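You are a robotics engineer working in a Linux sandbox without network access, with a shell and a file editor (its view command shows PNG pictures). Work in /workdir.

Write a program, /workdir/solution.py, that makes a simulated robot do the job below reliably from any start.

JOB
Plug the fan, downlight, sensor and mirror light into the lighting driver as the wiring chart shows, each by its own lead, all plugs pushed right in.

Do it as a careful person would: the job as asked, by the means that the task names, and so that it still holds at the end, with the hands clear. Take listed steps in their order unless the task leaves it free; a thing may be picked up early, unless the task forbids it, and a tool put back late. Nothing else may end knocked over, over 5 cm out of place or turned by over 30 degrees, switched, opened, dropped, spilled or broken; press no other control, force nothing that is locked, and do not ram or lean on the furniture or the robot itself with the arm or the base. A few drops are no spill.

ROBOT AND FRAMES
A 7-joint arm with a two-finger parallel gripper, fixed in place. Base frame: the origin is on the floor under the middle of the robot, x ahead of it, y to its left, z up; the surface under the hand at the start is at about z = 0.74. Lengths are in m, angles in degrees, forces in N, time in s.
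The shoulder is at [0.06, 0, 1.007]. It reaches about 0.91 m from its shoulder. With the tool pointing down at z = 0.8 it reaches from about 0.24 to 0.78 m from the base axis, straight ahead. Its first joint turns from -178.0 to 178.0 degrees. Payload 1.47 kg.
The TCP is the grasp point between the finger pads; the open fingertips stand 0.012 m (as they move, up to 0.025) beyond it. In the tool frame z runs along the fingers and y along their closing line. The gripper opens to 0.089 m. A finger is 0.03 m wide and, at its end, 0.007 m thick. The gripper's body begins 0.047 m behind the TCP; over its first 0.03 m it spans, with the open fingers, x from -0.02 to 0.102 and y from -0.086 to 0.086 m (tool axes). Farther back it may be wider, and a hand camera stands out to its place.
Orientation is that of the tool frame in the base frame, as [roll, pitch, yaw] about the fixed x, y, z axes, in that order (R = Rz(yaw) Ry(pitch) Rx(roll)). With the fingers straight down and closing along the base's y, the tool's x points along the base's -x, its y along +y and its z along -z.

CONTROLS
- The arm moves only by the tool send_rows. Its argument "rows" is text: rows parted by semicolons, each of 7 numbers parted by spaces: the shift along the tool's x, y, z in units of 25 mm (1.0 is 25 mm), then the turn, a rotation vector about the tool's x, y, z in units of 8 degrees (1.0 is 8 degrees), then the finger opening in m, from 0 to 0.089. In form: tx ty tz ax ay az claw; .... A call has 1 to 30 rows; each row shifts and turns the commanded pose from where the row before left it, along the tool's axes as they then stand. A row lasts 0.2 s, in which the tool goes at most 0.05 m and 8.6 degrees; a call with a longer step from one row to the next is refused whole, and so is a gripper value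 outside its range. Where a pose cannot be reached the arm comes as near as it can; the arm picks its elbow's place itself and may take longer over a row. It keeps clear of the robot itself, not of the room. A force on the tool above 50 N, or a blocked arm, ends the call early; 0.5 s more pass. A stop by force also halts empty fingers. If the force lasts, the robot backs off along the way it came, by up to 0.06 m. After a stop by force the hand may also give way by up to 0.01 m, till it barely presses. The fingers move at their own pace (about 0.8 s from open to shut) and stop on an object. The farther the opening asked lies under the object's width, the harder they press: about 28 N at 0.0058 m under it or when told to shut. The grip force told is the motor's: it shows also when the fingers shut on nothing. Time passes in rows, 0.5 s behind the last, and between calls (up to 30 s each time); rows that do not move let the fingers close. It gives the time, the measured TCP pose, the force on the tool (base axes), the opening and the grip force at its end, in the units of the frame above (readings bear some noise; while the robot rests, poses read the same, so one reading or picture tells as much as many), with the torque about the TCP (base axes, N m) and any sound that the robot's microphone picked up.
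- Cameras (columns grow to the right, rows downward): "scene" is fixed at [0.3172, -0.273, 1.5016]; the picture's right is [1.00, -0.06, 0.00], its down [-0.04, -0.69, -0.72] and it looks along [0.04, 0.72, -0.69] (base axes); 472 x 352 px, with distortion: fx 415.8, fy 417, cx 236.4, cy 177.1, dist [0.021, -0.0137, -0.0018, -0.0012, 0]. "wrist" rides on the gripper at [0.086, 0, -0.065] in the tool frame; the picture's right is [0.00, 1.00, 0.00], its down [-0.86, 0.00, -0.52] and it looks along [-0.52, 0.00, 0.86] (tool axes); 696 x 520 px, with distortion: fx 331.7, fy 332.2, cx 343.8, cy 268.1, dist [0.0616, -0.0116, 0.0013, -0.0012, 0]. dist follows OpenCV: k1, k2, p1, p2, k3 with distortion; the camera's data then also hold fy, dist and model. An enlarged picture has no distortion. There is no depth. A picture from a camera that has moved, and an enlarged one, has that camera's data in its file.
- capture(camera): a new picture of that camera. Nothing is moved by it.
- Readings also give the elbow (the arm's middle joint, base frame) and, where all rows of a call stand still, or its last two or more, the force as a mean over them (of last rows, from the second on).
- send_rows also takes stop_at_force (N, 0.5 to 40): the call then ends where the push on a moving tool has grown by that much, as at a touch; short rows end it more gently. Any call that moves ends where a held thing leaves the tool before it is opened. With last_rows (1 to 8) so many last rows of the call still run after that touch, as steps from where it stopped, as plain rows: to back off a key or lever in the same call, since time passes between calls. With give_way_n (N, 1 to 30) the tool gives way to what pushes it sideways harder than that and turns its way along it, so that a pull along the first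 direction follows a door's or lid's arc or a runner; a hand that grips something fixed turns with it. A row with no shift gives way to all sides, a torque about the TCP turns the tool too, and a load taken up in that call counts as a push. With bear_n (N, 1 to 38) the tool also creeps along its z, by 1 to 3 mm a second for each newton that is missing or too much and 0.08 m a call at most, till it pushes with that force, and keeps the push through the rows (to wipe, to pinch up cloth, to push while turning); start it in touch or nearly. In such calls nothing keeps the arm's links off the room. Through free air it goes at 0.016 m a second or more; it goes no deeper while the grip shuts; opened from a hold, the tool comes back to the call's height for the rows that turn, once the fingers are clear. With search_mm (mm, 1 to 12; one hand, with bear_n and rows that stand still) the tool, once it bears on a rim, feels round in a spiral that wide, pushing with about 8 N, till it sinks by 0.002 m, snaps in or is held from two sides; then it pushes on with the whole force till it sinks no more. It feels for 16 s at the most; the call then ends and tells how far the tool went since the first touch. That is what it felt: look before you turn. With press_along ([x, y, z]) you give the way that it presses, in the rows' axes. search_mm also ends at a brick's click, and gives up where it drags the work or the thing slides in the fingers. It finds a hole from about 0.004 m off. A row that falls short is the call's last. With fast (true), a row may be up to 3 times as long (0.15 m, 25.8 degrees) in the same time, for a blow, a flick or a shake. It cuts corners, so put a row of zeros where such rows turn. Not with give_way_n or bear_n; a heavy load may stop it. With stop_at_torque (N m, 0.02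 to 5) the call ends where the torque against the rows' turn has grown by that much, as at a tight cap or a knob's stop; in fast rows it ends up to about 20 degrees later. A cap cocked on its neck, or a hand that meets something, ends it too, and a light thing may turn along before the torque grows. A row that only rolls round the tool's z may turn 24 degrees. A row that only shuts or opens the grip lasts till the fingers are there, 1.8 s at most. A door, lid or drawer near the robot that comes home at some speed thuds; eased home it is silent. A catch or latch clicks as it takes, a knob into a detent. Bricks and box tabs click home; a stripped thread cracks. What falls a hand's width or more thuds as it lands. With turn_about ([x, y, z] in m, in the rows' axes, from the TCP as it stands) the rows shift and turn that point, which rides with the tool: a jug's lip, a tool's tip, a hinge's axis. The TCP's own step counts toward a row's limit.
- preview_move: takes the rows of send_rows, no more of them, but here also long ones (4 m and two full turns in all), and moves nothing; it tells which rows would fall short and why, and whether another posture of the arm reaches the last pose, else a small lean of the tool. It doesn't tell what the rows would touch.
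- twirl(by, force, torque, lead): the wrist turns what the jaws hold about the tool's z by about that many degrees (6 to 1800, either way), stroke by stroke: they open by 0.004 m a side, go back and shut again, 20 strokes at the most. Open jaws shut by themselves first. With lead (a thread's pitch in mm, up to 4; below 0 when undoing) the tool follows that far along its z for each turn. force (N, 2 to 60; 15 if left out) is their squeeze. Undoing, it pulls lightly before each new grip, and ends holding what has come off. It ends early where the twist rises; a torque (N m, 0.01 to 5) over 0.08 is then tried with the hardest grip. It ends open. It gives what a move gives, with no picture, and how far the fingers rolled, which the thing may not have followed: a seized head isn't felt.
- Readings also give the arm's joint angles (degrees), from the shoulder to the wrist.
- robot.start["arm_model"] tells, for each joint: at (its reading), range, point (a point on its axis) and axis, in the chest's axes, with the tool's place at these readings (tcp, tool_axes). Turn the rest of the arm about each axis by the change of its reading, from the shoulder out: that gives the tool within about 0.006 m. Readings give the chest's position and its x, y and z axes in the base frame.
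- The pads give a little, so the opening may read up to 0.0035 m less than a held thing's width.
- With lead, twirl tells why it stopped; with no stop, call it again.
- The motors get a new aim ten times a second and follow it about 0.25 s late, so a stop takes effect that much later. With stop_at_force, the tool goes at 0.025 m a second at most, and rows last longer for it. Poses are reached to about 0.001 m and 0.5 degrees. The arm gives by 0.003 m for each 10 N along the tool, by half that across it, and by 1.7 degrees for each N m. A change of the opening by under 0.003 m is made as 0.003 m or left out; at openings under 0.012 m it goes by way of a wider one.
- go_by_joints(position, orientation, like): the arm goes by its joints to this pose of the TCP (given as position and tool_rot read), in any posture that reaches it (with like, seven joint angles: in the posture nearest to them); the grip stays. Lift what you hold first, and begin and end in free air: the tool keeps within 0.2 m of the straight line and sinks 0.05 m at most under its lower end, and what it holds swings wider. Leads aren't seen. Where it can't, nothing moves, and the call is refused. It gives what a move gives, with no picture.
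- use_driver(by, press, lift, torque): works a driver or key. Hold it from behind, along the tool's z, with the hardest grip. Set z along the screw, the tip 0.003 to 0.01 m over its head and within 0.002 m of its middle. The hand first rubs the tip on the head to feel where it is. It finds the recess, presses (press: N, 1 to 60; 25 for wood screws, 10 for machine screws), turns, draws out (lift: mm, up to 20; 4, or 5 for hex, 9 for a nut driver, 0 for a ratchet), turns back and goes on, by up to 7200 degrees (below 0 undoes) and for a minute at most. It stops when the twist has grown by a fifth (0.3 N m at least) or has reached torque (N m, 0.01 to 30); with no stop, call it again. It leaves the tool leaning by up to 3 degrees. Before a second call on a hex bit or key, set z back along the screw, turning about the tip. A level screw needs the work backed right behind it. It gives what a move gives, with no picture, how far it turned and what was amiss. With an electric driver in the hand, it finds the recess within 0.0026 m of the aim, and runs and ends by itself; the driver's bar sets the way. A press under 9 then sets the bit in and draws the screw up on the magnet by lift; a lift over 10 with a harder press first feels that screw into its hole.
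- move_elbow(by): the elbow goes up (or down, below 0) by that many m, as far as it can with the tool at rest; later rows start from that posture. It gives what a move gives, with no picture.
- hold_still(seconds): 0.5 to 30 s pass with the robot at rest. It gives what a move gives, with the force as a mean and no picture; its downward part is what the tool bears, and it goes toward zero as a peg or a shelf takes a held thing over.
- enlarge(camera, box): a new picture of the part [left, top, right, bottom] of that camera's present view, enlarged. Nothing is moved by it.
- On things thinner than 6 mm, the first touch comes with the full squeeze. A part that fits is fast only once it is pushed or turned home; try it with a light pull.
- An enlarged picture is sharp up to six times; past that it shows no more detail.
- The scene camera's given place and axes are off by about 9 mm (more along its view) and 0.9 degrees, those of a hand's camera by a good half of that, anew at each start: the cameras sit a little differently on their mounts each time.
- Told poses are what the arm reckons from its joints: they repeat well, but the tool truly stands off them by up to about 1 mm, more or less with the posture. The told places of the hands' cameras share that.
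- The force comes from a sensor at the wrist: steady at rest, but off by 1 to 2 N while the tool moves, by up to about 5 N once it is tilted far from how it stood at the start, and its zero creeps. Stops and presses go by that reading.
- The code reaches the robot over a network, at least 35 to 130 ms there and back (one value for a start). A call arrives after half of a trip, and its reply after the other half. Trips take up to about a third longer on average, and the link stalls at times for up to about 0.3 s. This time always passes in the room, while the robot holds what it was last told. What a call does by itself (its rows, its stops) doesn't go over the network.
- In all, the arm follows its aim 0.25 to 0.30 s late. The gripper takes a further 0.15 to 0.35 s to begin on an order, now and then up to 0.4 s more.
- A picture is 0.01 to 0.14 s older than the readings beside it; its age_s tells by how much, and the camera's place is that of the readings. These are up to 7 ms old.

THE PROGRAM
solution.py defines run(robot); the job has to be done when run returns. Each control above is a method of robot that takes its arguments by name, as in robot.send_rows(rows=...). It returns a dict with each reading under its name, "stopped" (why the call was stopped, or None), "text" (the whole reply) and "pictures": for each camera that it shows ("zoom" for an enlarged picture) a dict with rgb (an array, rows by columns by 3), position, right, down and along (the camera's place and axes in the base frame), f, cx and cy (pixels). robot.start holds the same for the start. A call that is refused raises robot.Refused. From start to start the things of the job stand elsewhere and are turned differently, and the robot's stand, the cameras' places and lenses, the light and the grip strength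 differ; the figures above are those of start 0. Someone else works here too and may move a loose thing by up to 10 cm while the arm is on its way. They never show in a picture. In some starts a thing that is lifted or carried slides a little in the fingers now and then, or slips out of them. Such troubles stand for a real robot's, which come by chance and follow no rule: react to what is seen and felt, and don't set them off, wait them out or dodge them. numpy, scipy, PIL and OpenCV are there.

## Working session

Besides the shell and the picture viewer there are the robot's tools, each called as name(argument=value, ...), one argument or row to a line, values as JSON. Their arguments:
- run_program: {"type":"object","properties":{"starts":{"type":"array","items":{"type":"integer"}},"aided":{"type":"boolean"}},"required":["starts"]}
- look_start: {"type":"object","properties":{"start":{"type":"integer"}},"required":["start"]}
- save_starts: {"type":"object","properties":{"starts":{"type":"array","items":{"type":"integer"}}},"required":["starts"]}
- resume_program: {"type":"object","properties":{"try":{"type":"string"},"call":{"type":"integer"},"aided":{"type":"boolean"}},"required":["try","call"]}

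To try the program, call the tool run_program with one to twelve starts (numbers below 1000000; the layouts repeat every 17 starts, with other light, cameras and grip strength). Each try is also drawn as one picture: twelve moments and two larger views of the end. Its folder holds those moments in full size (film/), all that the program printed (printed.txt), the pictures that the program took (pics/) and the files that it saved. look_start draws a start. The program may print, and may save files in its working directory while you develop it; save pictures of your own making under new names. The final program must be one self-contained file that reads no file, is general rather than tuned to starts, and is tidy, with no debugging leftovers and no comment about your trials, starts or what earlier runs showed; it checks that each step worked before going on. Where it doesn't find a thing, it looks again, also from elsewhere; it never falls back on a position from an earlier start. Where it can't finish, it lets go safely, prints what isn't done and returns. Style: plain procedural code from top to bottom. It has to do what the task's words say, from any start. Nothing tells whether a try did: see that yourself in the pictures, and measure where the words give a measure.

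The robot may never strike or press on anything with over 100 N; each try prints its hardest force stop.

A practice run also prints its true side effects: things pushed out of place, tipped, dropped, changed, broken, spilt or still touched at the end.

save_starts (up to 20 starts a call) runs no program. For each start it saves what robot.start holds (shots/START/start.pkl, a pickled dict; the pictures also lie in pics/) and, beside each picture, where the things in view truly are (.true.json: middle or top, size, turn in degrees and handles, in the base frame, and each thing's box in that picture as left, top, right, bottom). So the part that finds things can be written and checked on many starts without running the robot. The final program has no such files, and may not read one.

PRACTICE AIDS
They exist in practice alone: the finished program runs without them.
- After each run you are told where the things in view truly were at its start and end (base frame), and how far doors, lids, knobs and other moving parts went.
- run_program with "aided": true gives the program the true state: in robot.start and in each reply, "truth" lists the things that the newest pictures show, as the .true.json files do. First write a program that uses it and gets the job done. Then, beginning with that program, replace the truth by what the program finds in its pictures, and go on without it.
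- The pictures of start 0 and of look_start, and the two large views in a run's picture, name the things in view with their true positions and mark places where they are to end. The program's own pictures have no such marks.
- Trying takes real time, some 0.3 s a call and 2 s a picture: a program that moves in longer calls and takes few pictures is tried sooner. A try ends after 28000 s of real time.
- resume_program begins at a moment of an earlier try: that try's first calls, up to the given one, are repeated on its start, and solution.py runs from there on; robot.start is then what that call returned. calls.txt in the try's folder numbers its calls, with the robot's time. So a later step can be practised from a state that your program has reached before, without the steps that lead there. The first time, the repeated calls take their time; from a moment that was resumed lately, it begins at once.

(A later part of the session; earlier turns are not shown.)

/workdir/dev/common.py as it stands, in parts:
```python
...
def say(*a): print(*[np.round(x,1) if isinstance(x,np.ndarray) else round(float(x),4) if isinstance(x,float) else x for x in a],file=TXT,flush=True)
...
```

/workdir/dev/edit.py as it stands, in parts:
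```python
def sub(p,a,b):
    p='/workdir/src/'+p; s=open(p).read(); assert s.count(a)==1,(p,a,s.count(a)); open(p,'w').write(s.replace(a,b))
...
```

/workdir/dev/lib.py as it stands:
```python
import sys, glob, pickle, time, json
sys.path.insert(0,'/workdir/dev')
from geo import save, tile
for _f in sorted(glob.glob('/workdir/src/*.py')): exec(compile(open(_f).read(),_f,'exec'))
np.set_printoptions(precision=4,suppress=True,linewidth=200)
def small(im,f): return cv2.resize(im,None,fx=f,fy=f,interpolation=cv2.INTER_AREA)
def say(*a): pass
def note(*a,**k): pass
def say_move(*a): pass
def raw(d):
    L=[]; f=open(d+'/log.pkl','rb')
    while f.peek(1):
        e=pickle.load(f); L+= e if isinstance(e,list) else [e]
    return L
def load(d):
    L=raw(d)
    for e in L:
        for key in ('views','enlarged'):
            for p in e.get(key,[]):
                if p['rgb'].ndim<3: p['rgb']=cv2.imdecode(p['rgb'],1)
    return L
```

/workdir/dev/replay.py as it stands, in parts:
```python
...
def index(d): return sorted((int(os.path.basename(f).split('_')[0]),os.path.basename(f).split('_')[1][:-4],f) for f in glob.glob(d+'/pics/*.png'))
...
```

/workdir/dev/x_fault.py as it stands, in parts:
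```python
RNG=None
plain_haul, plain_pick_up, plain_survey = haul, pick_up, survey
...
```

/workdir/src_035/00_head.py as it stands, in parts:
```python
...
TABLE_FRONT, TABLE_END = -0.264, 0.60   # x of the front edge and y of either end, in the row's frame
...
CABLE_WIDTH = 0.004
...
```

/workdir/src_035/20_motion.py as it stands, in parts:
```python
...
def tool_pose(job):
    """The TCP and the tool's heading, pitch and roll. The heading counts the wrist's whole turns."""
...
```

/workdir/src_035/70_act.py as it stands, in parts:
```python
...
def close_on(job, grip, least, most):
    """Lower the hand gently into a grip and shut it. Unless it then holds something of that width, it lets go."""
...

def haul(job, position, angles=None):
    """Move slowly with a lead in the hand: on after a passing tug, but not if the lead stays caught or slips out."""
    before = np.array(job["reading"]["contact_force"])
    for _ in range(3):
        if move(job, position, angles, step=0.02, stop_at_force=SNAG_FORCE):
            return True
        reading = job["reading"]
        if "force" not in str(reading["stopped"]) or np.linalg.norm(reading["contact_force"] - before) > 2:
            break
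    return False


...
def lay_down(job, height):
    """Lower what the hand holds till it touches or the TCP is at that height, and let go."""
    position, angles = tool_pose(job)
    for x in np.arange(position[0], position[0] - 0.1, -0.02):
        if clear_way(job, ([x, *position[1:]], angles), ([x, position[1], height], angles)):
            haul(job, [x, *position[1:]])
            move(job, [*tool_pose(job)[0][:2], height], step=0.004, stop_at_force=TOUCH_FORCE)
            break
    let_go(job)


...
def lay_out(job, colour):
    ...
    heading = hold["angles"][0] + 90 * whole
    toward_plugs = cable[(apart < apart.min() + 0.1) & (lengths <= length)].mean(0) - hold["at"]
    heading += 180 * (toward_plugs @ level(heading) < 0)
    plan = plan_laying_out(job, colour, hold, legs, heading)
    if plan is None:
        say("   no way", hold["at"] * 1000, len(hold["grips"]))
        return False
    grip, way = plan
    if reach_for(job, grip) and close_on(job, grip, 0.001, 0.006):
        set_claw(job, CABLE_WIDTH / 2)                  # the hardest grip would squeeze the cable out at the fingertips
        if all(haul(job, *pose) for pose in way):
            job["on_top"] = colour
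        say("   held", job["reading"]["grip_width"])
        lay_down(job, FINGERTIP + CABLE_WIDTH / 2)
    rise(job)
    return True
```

```bash
cd /workdir && python3 dev/final.py; cmp solution.py dev/solution_035.py && echo same; for d in runs/036_*; do echo $d $(tail -1 $d/log.txt) drops $(grep -c 'FAULT drop' $d/log.txt) slides $(grep -c 'FAULT slide' $d/log.txt) search $(grep -c search $d/log.txt) pop $(grep -c pop $d/log.txt); done; grep -h -A4 'FAULT slide' runs/036_*/log.txt | grep -v 'map\|label\|^--\|grip\|plug in\|->' | sed 's/  */ /g' | awk '/FAULT slide/{printf "\n"} {printf "%s;", substr($0,1,60)}' | head -60
```

```text
unused globals {'run'}
1427 lines; 0 over 120
same
runs/036_start600 MB 233 cpu 148 real 2352 maps 19 drops 7 slides 3 search 0 pop 0
runs/036_start601 MB 229 cpu 146 real 2156 maps 18 drops 3 slides 2 search 1 pop 0
runs/036_start602 MB 231 cpu 157 real 2123 maps 40 drops 3 slides 3 search 3 pop 0
runs/036_start603 MB 239 cpu 161 real 2824 maps 23 drops 6 slides 5 search 4 pop 0
runs/036_start604 MB 230 cpu 127 real 2390 maps 17 drops 2 slides 7 search 9 pop 0
runs/036_start605 MB 234 cpu 134 real 2509 maps 20 drops 4 slides 6 search 4 pop 0
runs/036_start606 MB 238 cpu 175 real 2982 maps 25 drops 9 slides 5 search 3 pop 0
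runs/036_start607 MB 228 cpu 138 real 2209 maps 18 drops 5 slides 3 search 1 pop 0
runs/036_start608 MB 236 cpu 97 real 1850 maps 12 drops 0 slides 2 search 0 pop 0
runs/036_start609 MB 235 cpu 129 real 2221 maps 17 drops 4 slides 4 search 3 pop 0
runs/036_start610 MB 234 cpu 157 real 2521 maps 19 drops 3 slides 3 search 4 pop 0
runs/036_start611 MB 239 cpu 147 real 2661 maps 19 drops 5 slides 4 search 5 pop 0

 FAULT slide [4.7 1.3] 2.1732; FAULT drop at [-126.7 157.5 99.5] width 0.0141 0.0;
 FAULT slide [ 0.3 -1.8] -5.3881; touch [-8.6 0.8 -2.7]; pushed [ 0.4 0.8 -3. ] snap; lay out [-257.1 -333.5 0.5] [249.3 251.7] tu=-360 le=0 ro=0;
 FAULT slide [-1.9 0.4] -1.3022; touch [-8. 0.5 -0.2]; pushed [-0.4 0.5 -0.5] snap;
 FAULT slide [-1.7 -0.1] -6.4294; touch [-9.4 -0.3 -1.8]; search 4 [-6. -0.7 -2.4]; pushed [-1.1 0.7 -0.1] snap; MOVE [-51, -327, 103] [-362, 16, 3] got [-47, -316, 102] [-;
 FAULT slide [-2.5 -3.4] 2.8493; touch [-16.4 -0.3 -2. ]; pushed [-6.9 -0.8 -2.8] snap;
 FAULT slide [ 1.3 -0.9] 11.7991; touch [-7.4 -3.1 0.8]; search 4 [-7.3 -3.5 0.6]; search 7 [-7.4 -4.2 0.6]; pushed [-7.3 -4.4 1.5] ;
 FAULT slide [0.9 3.9] -0.3638; touch [-8.5 -0.2 -0.7]; search 4 [-8.2 0.1 -0.2]; pushed [4.4 0.1 2.1] snap;
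 FAULT slide [-1.6 -1.1] -0.3739; touch [-10.7 -0. -0.6]; pushed [-1. 0.1 -1.7] snap; nothing to do;
 FAULT slide [ 0.4 -3.8] 5.7238; FAULT drop at [-229.5 68.1 68.5] width 0.014 0.0;
 FAULT slide [ 1.1 -0.1] -4.9997; touch [-7.8 -0.1 -1.5]; pushed [-0.1 -0.2 -2. ] snap; lay out [-195. 255.6 2. ] [249.8 251.2] tu=0 le=0 ro=0 ba=0;
 FAULT slide [ 1.4 -1. ] -9.3519; touch [-7.6 0.2 0.9]; search 4 [-3.1 0.4 -3. ]; search 7 [-2.6 -0.3 -6.2]; pushed [ 4.8 0.2 -12.7] ;
 FAULT slide [2.4 5.1] -10.6304; MOVE [-60, 180, 100] [-360, 11, 0] got [-64, 178, 100] [-35; MOVE [-73, 177, 150] [-357, 10, 0] got [-74, 178, 106] [-35; MOVE [-74, 178, 250] [-357, 10, 0] got [-74, 178, 116] [-35; MOVE [-120, 178, 250] [-357, 10, 0] got [-74, 177, 117] [-3;
 FAULT slide [-0. -1.4] -6.7065; touch [-9.5 -0. -0.2]; search 4 [-4.3 -0.9 -4. ]; search 7 [-3.4 -1.9 -7.6]; pushed [ 3.8 -2. -11.5] ;
 FAULT slide [-0.6 2.4] 6.4186; touch [-9. 0.1 -0.8]; search 4 [-9.2 0.3 -0.6]; search 7 [-3.3 -1.4 6.1]; pushed [ 2.5 -3.7 2.3] snap;
 FAULT slide [-1.7 3.3] 2.3342; touch [-10.8 -0.2 -0.6]; search 4 [-10.8 0.1 -0.2]; pushed [1.5 0.5 2.8] snap;
 FAULT slide [-2.5 0. ] -6.0448; touch [-11.7 -0.2 -1.5]; pushed [-3. -0.3 -1.5] snap;
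 FAULT slide [7.3 1.2] 5.8828; touch [-0.9 -0.5 0. ]; search 4 [ 0.1 -0. 0.3]; search 7 [9.6 0.4 2. ]; pushed [ 9.5 -1.4 1.6] ;
 FAULT slide [-1.6 -0.9] 5.3006; touch [-9.7 -0. 0.6]; pushed [ 0.3 -0.3 -2. ] snap; lay out [ -28. -295.1 2. ] [249.9 251.1] tu=-180 le=-12 ro=;
 FAULT slide [-1.5 -3.6] -13.0376; touch [-8.5 0.8 0.6]; search 4 [-6.2 0.6 -0. ]; search 7 [ 5.1 -0.8 -0.6]; pushed [ 5.2 -1.8 13.1] ;
 FAULT slide [0.7 1.1] -7.1801; touch [-8.2 0.2 -2.1]; search 4 [-3.4 0. -2.2]; search 7 [ 0.8 0.7 -6.9]; pushed [ 5.4 -3. -8.1] ;
 FAULT slide [-2.2 1.6] -0.9656; touch [-11.5 0.4 0.8]; pushed [-2.1 0.6 0.6] snap; lay out [-50.6 323.5 2. ] [245.9 255.1] tu=0 le=0 ro=0 ba=0;
 FAULT slide [ 1.3 -2.1] 7.086; touch [-5. 0. 0.4]; search 4 [-2.5 -0.3 -0.3]; search 7 [ 0.5 -0.1 2.8]; pushed [1.3 0.1 6.2] ;
 FAULT slide [-1.4 0.8] -11.6106; FAULT drop at [-85. 15.7 100.3] width 0.014 0.0;
 FAULT slide [0.2 0. ] 2.1707; touch [-8. 1.6 0.6]; pushed [ 1.5 1.4 -1.1] snap;
 FAULT slide [-2.3 3. ] -3.6937; touch [-9.5 0.6 0.1]; search 4 [-6.1 0.6 -2. ]; search 7 [-4.6 0.4 -5.3]; pushed [ 2.5 0.2 -7.5] ;
 FAULT slide [-1.3 2.6] -7.1964; FAULT drop at [-104.2 -71.8 100.7] width 0.014 0.0;
 FAULT slide [ 4.2 -2.6] 3.5724; FAULT drop at [-214.2 109.6 60.7] width 0.014 0.0; lay out [-257.4 335.4 3.5] [226.6 274.4] tu=-360 le=0 ro=0 ;
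 FAULT slide [-3.3 -0.2] 0.4084; touch [-11.7 -0.7 0.4]; pushed [-1.8 -0.4 -1.1] snap; lay out [-199.3 253.2 2. ] [250.5 250.5] tu=0 le=0 ro=0 ba=;
 FAULT slide [-3.2 -2.4] 6.3069; touch [-13.2 -0.3 0.6]; pushed [-2.8 -0.5 -2.6] snap;
 FAULT slide [0.3 2.3] 0.4763; touch [-9.1 -1.1 0.1]; search 4 [-7.2 0.6 -1.6]; pushed [ 3.4 1.2 -1.8] snap;
 FAULT slide [1. 2.9] -9.3998; touch [-5.8 -0.6 0.3]; search 4 [-3.7 -0.5 -3.7]; search 7 [ 1.2 -1.2 -8.7]; pushed [ 4.3 2.3 -13.6] ;
 FAULT slide [-4.8 -0.4] 6.236; touch [-14.3 -0.7 -0.4]; search 4 [-13.9 0.1 0.4]; pushed [-3.5 -0. 1.1] snap;
 FAULT slide [1.3 2.4] -4.9642; FAULT drop at [ -81.6 -363.8 99.7] width 0.014 0.0;
 FAULT slide [-2.1 1.1] -3.6829;
 FAULT slide [-1.5 2. ] -1.4184; touch [-11.2 -0.5 0.5]; pushed [-1.9 -0.5 1.1] snap;
 FAULT slide [-2. -2.8] 3.3737; touch [-11.2 0.9 -1.8]; pushed [-1.8 0.6 -2. ] snap;
 FAULT slide [-1.1 -3.3] 5.57; FAULT drop at [-51.8 -22.4 68. ] width 0.0139 0.0;
 FAULT slide [0.5 1.5] 0.5988; touch [-8.2 -0.5 1. ]; pushed [ 0.7 -0.8 0.9] snap; lay out [-206.4 -344.4 2. ] [250.4 250.6] tu=-360 le=0 ro=0;
 FAULT slide [0.5 1.3] -8.5092; touch [-7.4 -0.4 -2. ]; search 4 [-3.6 -0.2 -3.8]; search 7 [-3.8 0.6 -4.6]; pushed [ 5.4 -0.2 -8.4] ;
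 FAULT slide [-1.8 1.6] 4.1594; touch [-10.8 0.2 0.1]; search 4 [-9.9 -0.3 -0.5]; pushed [ 1.1 -0.3 1.4] snap; MOVE [-5, -67, 103] [-360, -17, -2] got [-19, -68, 57] [-36;
 FAULT slide [1.9 2.1] -8.8531; touch [-4.8 0.4 0.1]; search 4 [-5.4 0.4 -0.2]; search 7 [-4.9 0.4 -2.3]; pushed [ 4.5 -1.4 -4.2] ;
 FAULT slide [-1.1 4.2] -8.63; touch [-7.6 0.2 -0.4]; search 4 [-8.3 0.2 -1.3]; search 7 [-3.8 -0.3 -0.6]; pushed [-2. -0.3 -5.4] ;
 FAULT slide [ 2.4 -1.9] -1.0871; touch [-5.6 0.9 -1.9]; pushed [ 3.2 0.7 -2. ] snap;
 FAULT slide [-0.6 -1.5] 3.8129; touch [-7.5 0.7 0.2]; pushed [ 1.4 0.5 -2.4] snap;
 FAULT slide [ 5.4 -1.1] -7.7414; touch [-2.4 -0.7 -3.1]; search 4 [ 2.1 -0.8 -3.4]; search 7 [ 5.6 -1.5 -8.5]; pushed [ 9.4 -2. -11.8] ;
 FAULT slide [-0.9 -0.4] -2.3608; touch [-9.4 0.3 0.6]; search 4 [-3.3 0.3 -4.1]; search 7 [ 0.6 -0.8 -11.5]; pushed [ 4.7 -2.4 -18.6] ;
 FAULT slide [-3.2 -1.3] -8.9019; touch [-11.5 0.8 0.3]; search 4 [-9.9 1.3 -0.4]; pushed [ 3.4 -1. -0.6] snap;
```

```bash
cd /workdir && grep -v label runs/036_start602/log.txt | sed 's/  */ /g' | cut -c1-160 | head -90
```

```text
map 0 t 52 in 0
 yellow [-231.8 11.3] [-232.0, 10.0, 7.0] [-79.0, 0.0, -2.0] -> -0.18
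 plug in tu=0 le=0 ro=0 ba=7 op=24 fl=1 so=0 be=6 to=0
 grip True short 1.0 width 0.0141
 FAULT drop at [-232.5 18.2 44.4] width 0.0141 0.0
map 1 t 97 in 0
 yellow [-188.8 18.6] [-189.0, 19.0, 7.0] [-78.0, 0.0, 1.0] -> 0.023
 plug in tu=0 le=0 ro=0 ba=7 op=24 fl=1 so=0 be=6 to=0
 grip True short 0.6 width 0.0141
 touch [-8.1 0.4 -0. ]
 pushed [ 0.2 0.1 -0.5] snap
map 2 t 155 in 1
 yellow [-242.8 -8.8] [-243.0, -8.0, 7.0] [-82.0, 0.0, 1.0] -> -0.18
 plug in tu=0 le=0 ro=0 ba=7 op=24 fl=1 so=0 be=6 to=0
 grip True short 1.1 width 0.0141
 touch [-7.4 0. 0.1]
 pushed [ 0.6 -0.2 -0.5] snap
map 3 t 218 in 2
 lay out [-113.9 314.1 2. ] [250.1 250.9] tu=0 le=0 ro=0 ba=0 op=24 fl=-2 be=4 to=0 from 288 to [-230. 400.] -75
 grip True short 1.5 width 0.0036
 held 0.0039
map 4 t 300 in 2
 red [-130.8 165.6] [-131.0, 166.0, 7.0] [-78.0, 0.0, -2.0] -> 0.325
 plug in tu=0 le=20 ro=0 ba=7 op=24 fl=1 so=0 be=0.926 to=0
 grip True short 1.1 width 0.0141
 FAULT slide [ 1.3 -0.9] 11.7991
 touch [-7.4 -3.1 0.8]
 search 4 [-7.3 -3.5 0.6]
 search 7 [-7.4 -4.2 0.6]
 pushed [-7.3 -4.4 1.5] 
map 5 t 394 in 2
 lay out [-256.3 417.8 1.7] [216.3 284.7] tu=-360 le=0 ro=0 ba=0 op=24 fl=-2 be=3.67 to=0 from 243 to [-150. 400.] -90
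 grip True short 1.4 width 0.0036
 FAULT drop at [-149.8 337.5 140.6] width 0.0036 0.0036
 held 0.0036
map 6 t 501 in 2
 red [-64.7 157.2] [-65.0, 158.0, 7.0] [-84.0, 0.0, 3.0] -> 0.325
 plug in tu=0 le=20 ro=0 ba=7 op=24 fl=1 so=0 be=0.926 to=0
 grip True short 1.6 width 0.0141
 touch [-8.5 -0.1 -0.1]
 pushed [-0.7 0.1 -0.3] snap
map 7 t 560 in 3
 red [-194.6 135.8] [-194.0, 135.0, 7.0] [-84.0, 0.0, 0.0] -> -0.023
 plug in tu=0 le=0 ro=0 ba=7 op=24 fl=1 so=0 be=6 to=0
 grip True short 0.8 width 0.0141
 touch [-9.3 1.3 0.3]
 pushed [ 0.4 1.6 -0.7] snap
map 8 t 622 in 4
 lay out [-170.7 -268.6 2. ] [248.6 252.4] tu=-360 le=0 ro=0 ba=0 op=24 fl=-2 be=4 to=0.0976 from 444 to [-250. -180.] 75
 grip True short 1.5 width 0.0036
 FAULT drop at [-230.5 -108.3 167. ] width 0.0036 0.0036
 held 0.0036
map 9 t 726 in 4
 nothing to do
map 10 t 737 in 4
 nothing to do
map 11 t 748 in 4
 lay out [-246.1 -393.2 2. ] [249.8 251.2] tu=-360 le=0 ro=0 ba=0 op=24 fl=-2 be=4 to=0 from 91 to [-170. -440.] 90
 grip True short 1.5 width 0.0036
 held 0.0039
map 12 t 848 in 4
 green [-136.7 -196.1] [-136.0, -195.0, 7.0] [100.0, 0.0, 0.0] -> -0.325
 plug in tu=-360 le=0 ro=0 ba=7 op=24 fl=1 so=0 be=6 to=0
 grip True short 0.7 width 0.0141
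 FAULT slide [0.9 3.9] -0.3638
 touch [-8.5 -0.2 -0.7]
 search 4 [-8.2 0.1 -0.2]
 pushed [4.4 0.1 2.1] snap
map 13 t 925 in 5
 green [-212.1 -189.9] [-212.0, -190.0, 7.0] [87.0, 0.0, -1.0] -> -0.069
 plug in tu=-360 le=0 ro=0 ba=7 op=24 fl=1 so=0 be=6 to=0
 grip True short 1.2 width 0.0141
 FAULT slide [-1.6 -1.1] -0.3739
 touch [-10.7 -0. -0.6]
 pushed [-1. 0.1 -1.7] snap
map 14 t 995 in 6
 nothing to do
map 15 t 1005 in 6
 nothing to do
map 16 t 1015 in 6
 nothing to do
map 17 t 1023 in 6
 nothing to do
map 18 t 1032 in 6
 nothing to do
map 19 t 1040 in 6
 nothing to do
map 20 t 1049 in 6
 nothing to do
map 21 t 1058 in 6
```

```bash
cd /workdir && for d in runs/036_*; do grep -H 'MOVE\|no hold\|no way\|Error\|grip False\|not picked' $d/log.txt | sed 's/  */ /g; s/, / /g; s/runs.036_start//; s/.log.txt//' | cut -c1-190; done; grep -c 'nothing to do' runs/036_*/log.txt | tr '\n' ' '; cat dev/maps.py
```

```text
600: no hold [ -22.4 -268.9 3. ] False
600: no hold [ -54.4 -229.8 3. ] False
601: no way [-29. 363.5 1.1] 2
601: grip False short 2.5 width 0.0
601: grip False short 2.3 width 0.0
601: no hold [-286. -84. 7.] True
601: no hold [-294. -126. 7.] True
601: grip False short 12.3 width 0.0198
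601: not picked
601: no hold [-254. -106. 7.] True
601: no hold [-284. -74. 7.] True
601: MOVE [-51 -327 103] [-362 16 3] got [-47 -316 102] [-360 17 4] F [0 0 0] 0.024 J [-118 -43 128 98 59 52 120] 
603: MOVE [-60 180 100] [-360 11 0] got [-64 178 100] [-357 10 0] F [0 0 0] 0.014 J [120 34 -56 114 37 42 175] 
603: MOVE [-73 177 150] [-357 10 0] got [-74 178 106] [-357 10 0] F [0 0 0] 0.0239 J [123 33 -59 116 38 42 175] 
603: MOVE [-74 178 250] [-357 10 0] got [-74 178 116] [-357 10 0] F [0 0 0] 0.0239 J [125 33 -62 115 37 44 175] 
603: MOVE [-120 178 250] [-357 10 0] got [-74 177 117] [-357 10 0] F [0 0 0] 0.0239 J [125 33 -62 115 37 44 176] 
604: MOVE [-11 -188 105] [2 -8 5] got [-17 -184 59] [2 -8 5] F [-4 -5 6] 0.024 J [10 42 36 93 -22 62 -175] : the force on the tool changed by as much as was aske 
604: MOVE [-48 -24 58] [0 -11 3] got [-20 -24 60] [0 -10 3] F [-2 -2 -1] 0.014 J [23 46 40 90 -25 64 -155] : the force on the tool changed by as much as was aske 
604: MOVE [-20 -24 100] [0 -10 3] got [-20 -24 60] [0 -10 3] F [-1 -1 -1] 0.014 J [24 46 40 89 -25 65 -155] : the force on the tool changed by as much as was aske 
604: MOVE [-20 -24 100] [0 -10 3] got [-19 -24 60] [0 -10 3] F [-1 -1 -1] 0.014 J [24 46 40 89 -25 66 -155] : the force on the tool changed by as much as was aske 
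604: MOVE [-20 -24 100] [0 -10 3] got [-20 -24 60] [0 -10 3] F [-1 -1 -1] 0.014 J [24 46 40 89 -25 65 -155] : the force on the tool changed by as much as was aske 
604: MOVE [-40 -24 60] [0 -10 3] got [-20 -24 60] [0 -10 3] F [-1 -1 -1] 0.014 J [24 46 40 89 -25 65 -155] : the force on the tool changed by as much as was aske 
604: MOVE [-40 -24 60] [0 -10 3] got [-20 -24 60] [0 -10 3] F [-1 -1 0] 0.014 J [24 46 40 89 -25 65 -155] : the force on the tool changed by as much as was aske 
604: MOVE [-40 -24 60] [0 -10 3] got [-20 -24 60] [0 -11 3] F [-1 -1 0] 0.014 J [24 46 40 89 -25 66 -155] : the force on the tool changed by as much as was aske 
604: MOVE [-39 -23 56] [0 0 0] got [-27 -23 56] [0 0 0] F [-4 -5 3] 0.014 J [44 32 14 104 -11 45 -162] : the force on the tool changed by as much as was aske 
604: MOVE [-27 -23 100] [0 0 0] got [-27 -23 57] [0 -1 0] F [-3 -5 0] 0.014 J [44 32 14 104 -11 46 -162] : the force on the tool changed by as much as was aske 
606: MOVE [-140 -216 133] [-240 0 0] got [-137 -215 96] [-240 -1 0] F [3 4 -2] 0.004 J [14 5 6 135 -1 40 36] : the force on the tool changed by as much as was aske 
609: MOVE [-5 -67 103] [-360 -17 -2] got [-19 -68 57] [-360 -18 -2] F [-4 -3 3] 0.0241 J [71 49 -35 80 24 77 168] : the force on the tool changed by as much as was aske 
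610: no way [-226.1 -217.6 6.5] 18
610: no hold [-300. -168. 7.] True
610: grip False short 0.9 width 0.0
610: not picked
610: no hold [-304. -200. 7.] True
610: no hold [-266. -194. 7.] True
610: grip False short 2.4 width 0.0241
610: not picked
610: no hold [-264. -222. 7.] True
610: no hold [-302. -170. 7.] True
610: grip False short 7.8 width 0.0241
610: not picked
610: no hold [-302. -202. 7.] True
610: no hold [-204. -248. 7.] True
610: grip False short 6.1 width 0.0241
610: not picked
610: no hold [-242. -206. 7.] True
610: no hold [-280. -184. 7.] True
610: grip False short 1.1 width 0.0
610: not picked
611: MOVE [-159 365 370] [-195 0 -10] got [-145 -130 369] [-211 0 -10] F [0 0 0] 0.0017 J [-22 -33 6 124 13 86 13] 0: the held thing left the tool; the commanded pose is 
611: no hold [ 40. -108. 7.] True
611: no hold [ 16. -146. 7.] True
611: grip False short 1.1 width 0.0011
611: MOVE [-122 -140 87] [-163 0 15] got [-124 -141 82] [-163 0 15] F [0 0 -1] 0.0199 J [-28 -12 25 158 -19 29 -4] 
611: not picked
runs/036_start600/log.txt:0 runs/036_start601/log.txt:0 runs/036_start602/log.txt:28 runs/036_start603/log.txt:0 runs/036_start604/log.txt:0 runs/036_start605/log.txt:0 runs/036_start606/log.txt:0 runs/036_start607/log.txt:0 runs/036_start608/log.txt:0 runs/036_start609/log.txt:0 runs/036_start610/log.txt:0 runs/036_start611/log.txt:0 exec(open('dev/lib.py').read())
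import os
def mosaic(e,step=0.002):
    pts=grid([0.05,0.5,0.007],[0,-step,0],[-step,0,0],int(1.0/step),int(0.36/step))
    out=np.zeros(pts.shape,np.uint8); best=np.full(pts.shape[:2],np.inf)
    job=dict(table_colour=e['table_colour'])
    for p in e['views']:
        v=as_view(p,e['frame'],e['mount']); im,ins=sample(v,cv2.GaussianBlur(v['rgb'],(0,0),0.6),pts)
        d=np.where(colours_at(job,v,pts,np.zeros(v['rgb'].shape[:2],np.uint8))==HIDDEN,np.inf,np.linalg.norm(pts-v['eye'],axis=-1))
        out[d<best]=im[d<best]; best=np.minimum(best,d)
    return out
if __name__=='__main__':
    ims=[]
    for d in sys.argv[1:]:
        L=[e for e in load(d) if e['kind']=='map']
        for k,e in enumerate(L):
            im=mosaic(e); cv2.putText(im,f"{d.split('start')[-1]}:{k} t={e['time']:.0f}",(3,175),0,0.45,(255,255,255),1); ims.append(im)
        while len(ims)%3: ims.append(ims[0]*0)
    save('view/a.png',tile(ims,3))
```

View /workdir/runs/036_start602/film.png

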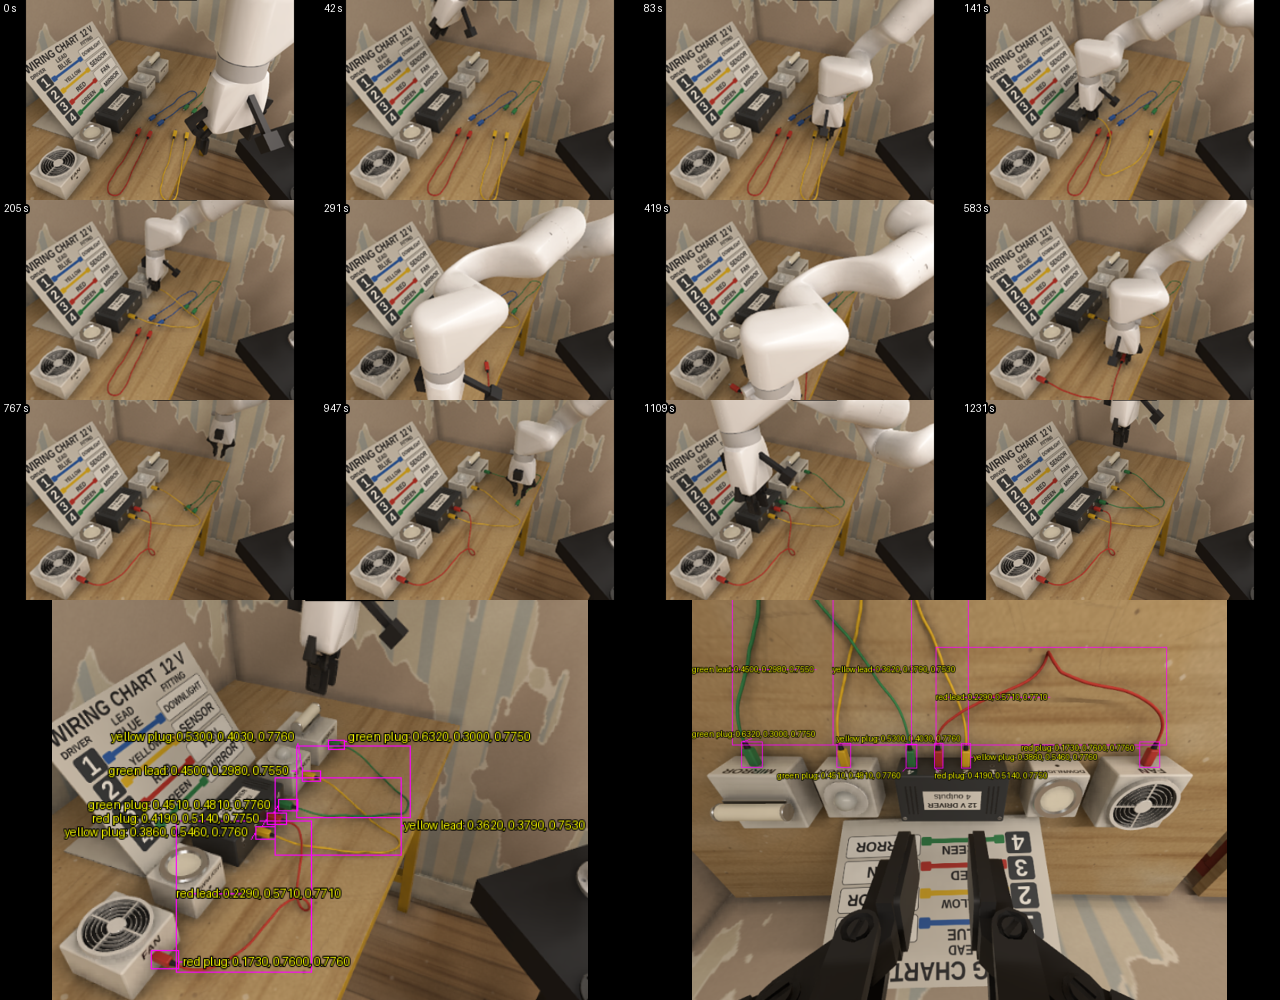

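```bash
cd /workdir && python3 - <<'EOF'
exec(open('dev/edit.py').read())
sub('70_act.py','''    """Lower what the hand holds till it touches or the TCP is at that height, and let go."""
    position, angles = tool_pose(job)
    for x in np.arange(position[0], position[0] - 0.1, -0.02):
''','''    """Lower what the hand holds till it touches or the TCP is at that height, and let go.

    From high up it first comes in from the table's edge, since a hanging lead falls aside as it is lowered."""
    position, angles = tool_pose(job)
    first = max(position[0], TABLE_FRONT / 2) if position[2] > height + 0.04 else position[0]
    for x in np.arange(first, first - 0.1, -0.02):
''')
s=open('dev/x_fault.py').read()
i=s.index('def haul')
s=s[:i]+'''def haul(job, position, angles=None):
    start=tool_pose(job)
    if job["claw"]==CABLE_WIDTH/2 and job["reading"]["grip_width"]>0.001 and max(start[0][2],position[2])>0.07 and sys._getframe(1).f_code.co_name!="lay_down" and RNG.random()<0.10:
        f=RNG.uniform(0.2,0.9); end=start[1] if angles is None else angles
        plain_haul(job, start[0]+f*(np.array(position)-start[0]), start[1]+f*(np.array(end)-start[1]))
        say("   FAULT abort at",tool_pose(job)[0]*1000,"width",job["reading"]["grip_width"])
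        return False
    return plain_haul(job, position, angles)
import sys
'''
open('dev/x_fault2.py','w').write(s)
EOF
dev/build.sh dev/common.py dev/x_fault2.py && echo built; grep -B6 -A3 'held thing left' runs/036_start611/log.txt | cut -c1-200
```

```text
built
   grip True short 1.0 width 0.014
   touch [-8.3  0.6 -0.5]
   pushed [ 2.   0.5 -2.4] snap
map 11 t 925 in 6
   lay out [-116.9 -323.7    2. ] [246.4 254.6] tu=-360 le=0 ro=-10 ba=0 op=24 fl=-2 be=0.711 to=0.126 from 412 to [-230.  100.] 75
   grip True short 1.2 width 0.0017
   MOVE [-159, 365, 370] [-195, 0, -10] got [-145, -130, 369] [-211, 0, -10] F [0, 0, 0] 0.0017 J [-22, -33, 6, 124, 13, 86, 13] 0: the held thing left the tool; the commanded pose is 
   held 0.0017
map 12 t 1015 in 6
   lay out [ -28.8 -227.9   46.6] [105. 396.] tu=-180 le=0 ro=0 ba=0 op=24 fl=-2 be=6 to=0 from 247 to [-150.  340.] -90
```

```bash
cd /workdir && grep -h -A3 'grip True.*width 0.00' runs/0{18,19,20,21,22,23,24,26,27,28,29,30,36}_*/log.txt 2>/dev/null | awk '/grip True/{if (w!="") print w, left; w=$NF; left=0} /left the tool/{left=1} END{print w,left}' | sort | uniq -c; grep -B2 -H 'left the tool' runs/0{18,19,20,21,22,23,24,26,27,28,29,30,36}_*/log.txt 2>/dev/null | sed 's/  */ /g' | cut -c1-190
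```

```text
      1 0.0015 0
      1 0.0017 1
      2 0.002 0
      1 0.0026 0
     12 0.0027 0
      7 0.0028 0
      7 0.0029 0
      1 0.0029 1
      2 0.003 0
     10 0.0031 0
     19 0.0032 0
      5 0.0033 0
      4 0.0034 0
     24 0.0035 0
      1 0.0035 1
    105 0.0036 0
      5 0.0036 1
     14 0.0037 0
runs/018_start11/log.txt- lay out [ -98.9 -200.8 2.1] [134.1 366.9] tu=-360 le=0 ro=0 ba=0 op=24 fl=-2 be=4.09 to=0.0611 from 337 to [-190. -100.] 90
runs/018_start11/log.txt- grip True short 2.7 width 0.0036
runs/018_start11/log.txt: MOVE [-190, 287, 482] [-180, 0, 0] got [-186, 159, 482] [-209, 0, 0] F [0, 0, 0] 0.0 J [66, -8, 7, 83, 1, 105, 57] stopped in row 19: the held thing left the tool; 
--
runs/018_start2/log.txt- lay out [ -25. -381.6 2. ] [247.9 253.1] tu=-180 le=0 ro=0 ba=0 op=24 fl=-2 be=4 to=0.0332 from 450 to [-290. -60.] 45
runs/018_start2/log.txt- grip True short 2.2 width 0.0036
runs/018_start2/log.txt: MOVE [-221, 9, 200] [-45, 0, 0] got [-221, 8, 200] [-45, 0, 0] F [0, 0, 0] 0.0 J [-53, 27, 134, 139, -22, 62, -85] stopped in row 6: the held thing left the tool; th
--
runs/018_start3/log.txt- lay out [ -41. -284.8 2. ] [244.5 256.5] tu=-180 le=0 ro=0 ba=0 op=24 fl=-2 be=4 to=0.000162 from 433 to [-250. -100.] 60
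runs/018_start3/log.txt- grip True short 3.0 width 0.0035
runs/018_start3/log.txt: MOVE [-201, -15, 203] [-30, 0, 0] got [-196, -9, 208] [-30, 0, 0] F [0, 0, 0] 0.0 J [-76, 39, 132, 143, -30, 68, -120] stopped in row 6: the held thing left the tool
--
runs/018_start8/log.txt- lay out [ -94.7 -331.8 1.9] [166.5 334.5] tu=-360 le=0 ro=10 ba=0 op=24 fl=-2 be=0.61 to=0.101 from 170 to [-270. 440.] -60
runs/018_start8/log.txt- grip True short 2.7 width 0.0029
runs/018_start8/log.txt: MOVE [-93, 133, 449] [-150, 0, 10] got [-110, 41, 449] [-176, 0, 10] F [0, 0, 0] 0.0 J [44, 7, 17, 72, -12, 103, 10] stopped in row 20: the held thing left the tool;
--
runs/018_start9/log.txt- lay out [-257.2 -39.7 1.8] [202.2 298.8] tu=-360 le=0 ro=0 ba=0 op=24 fl=-2 be=3.77 to=0.276 from 155 to [-270. 440.] -60
runs/018_start9/log.txt- grip True short 1.8 width 0.0036
runs/018_start9/log.txt: MOVE [-168, 262, 307] [-150, 0, 0] got [-156, 244, 313] [-150, 0, 0] F [0, 0, 0] 0.0 J [54, 23, 43, 79, -16, 84, 21] stopped in row 5: the held thing left the tool; 
--
runs/020_start7/log.txt- lay out [-170.7 -269.1 2. ] [250.4 250.6] tu=-360 le=0 ro=0 ba=0 op=24 fl=-2 be=4 to=0.143 from 444 to [-250. -100.] 60
runs/020_start7/log.txt- grip True short 1.9 width 0.0036
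runs/020_start7/log.txt: MOVE [-231, -67, 119] [-210, 0, 0] got [-213, -38, 165] [-210, 0, 0] F [0, 1, 0] 0.0 J [31, -4, 26, 131, 2, 52, 41] stopped in row 3: the held thing left the tool; t
--
runs/022_start19/log.txt- lay out [-256.1 422.2 1.8] [242.8 258.2] tu=-360 le=0 ro=0 ba=0 op=24 fl=-2 be=3.83 to=0.185 from 251 to [-230. 160.] -75
runs/022_start19/log.txt- grip True short 3.5 width 0.0036
runs/022_start19/log.txt: MOVE [-206, 69, 193] [-165, 0, 0] got [-200, 48, 211] [-165, 0, 0] F [0, 0, 0] 0.0 J [82, -11, -3, 132, -1, 60, 20] : the held thing left the tool; the commanded po
--
runs/036_start611/log.txt- lay out [-116.9 -323.7 2. ] [246.4 254.6] tu=-360 le=0 ro=-10 ba=0 op=24 fl=-2 be=0.711 to=0.126 from 412 to [-230. 100.] 75
runs/036_start611/log.txt- grip True short 1.2 width 0.0017
runs/036_start611/log.txt: MOVE [-159, 365, 370] [-195, 0, -10] got [-145, -130, 369] [-211, 0, -10] F [0, 0, 0] 0.0017 J [-22, -33, 6, 124, 13, 86, 13] 0: the held thing left the tool; the 
```

```bash
cd /workdir && python3 - <<'EOF'
exec(open('dev/edit.py').read())
sub('70_act.py','close_on(job, grip, 0.001, 0.006)','close_on(job, grip, 0.0022, 0.006)')
EOF
dev/build.sh dev/common.py dev/x_fault2.py && echo built
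```

```text
built
```

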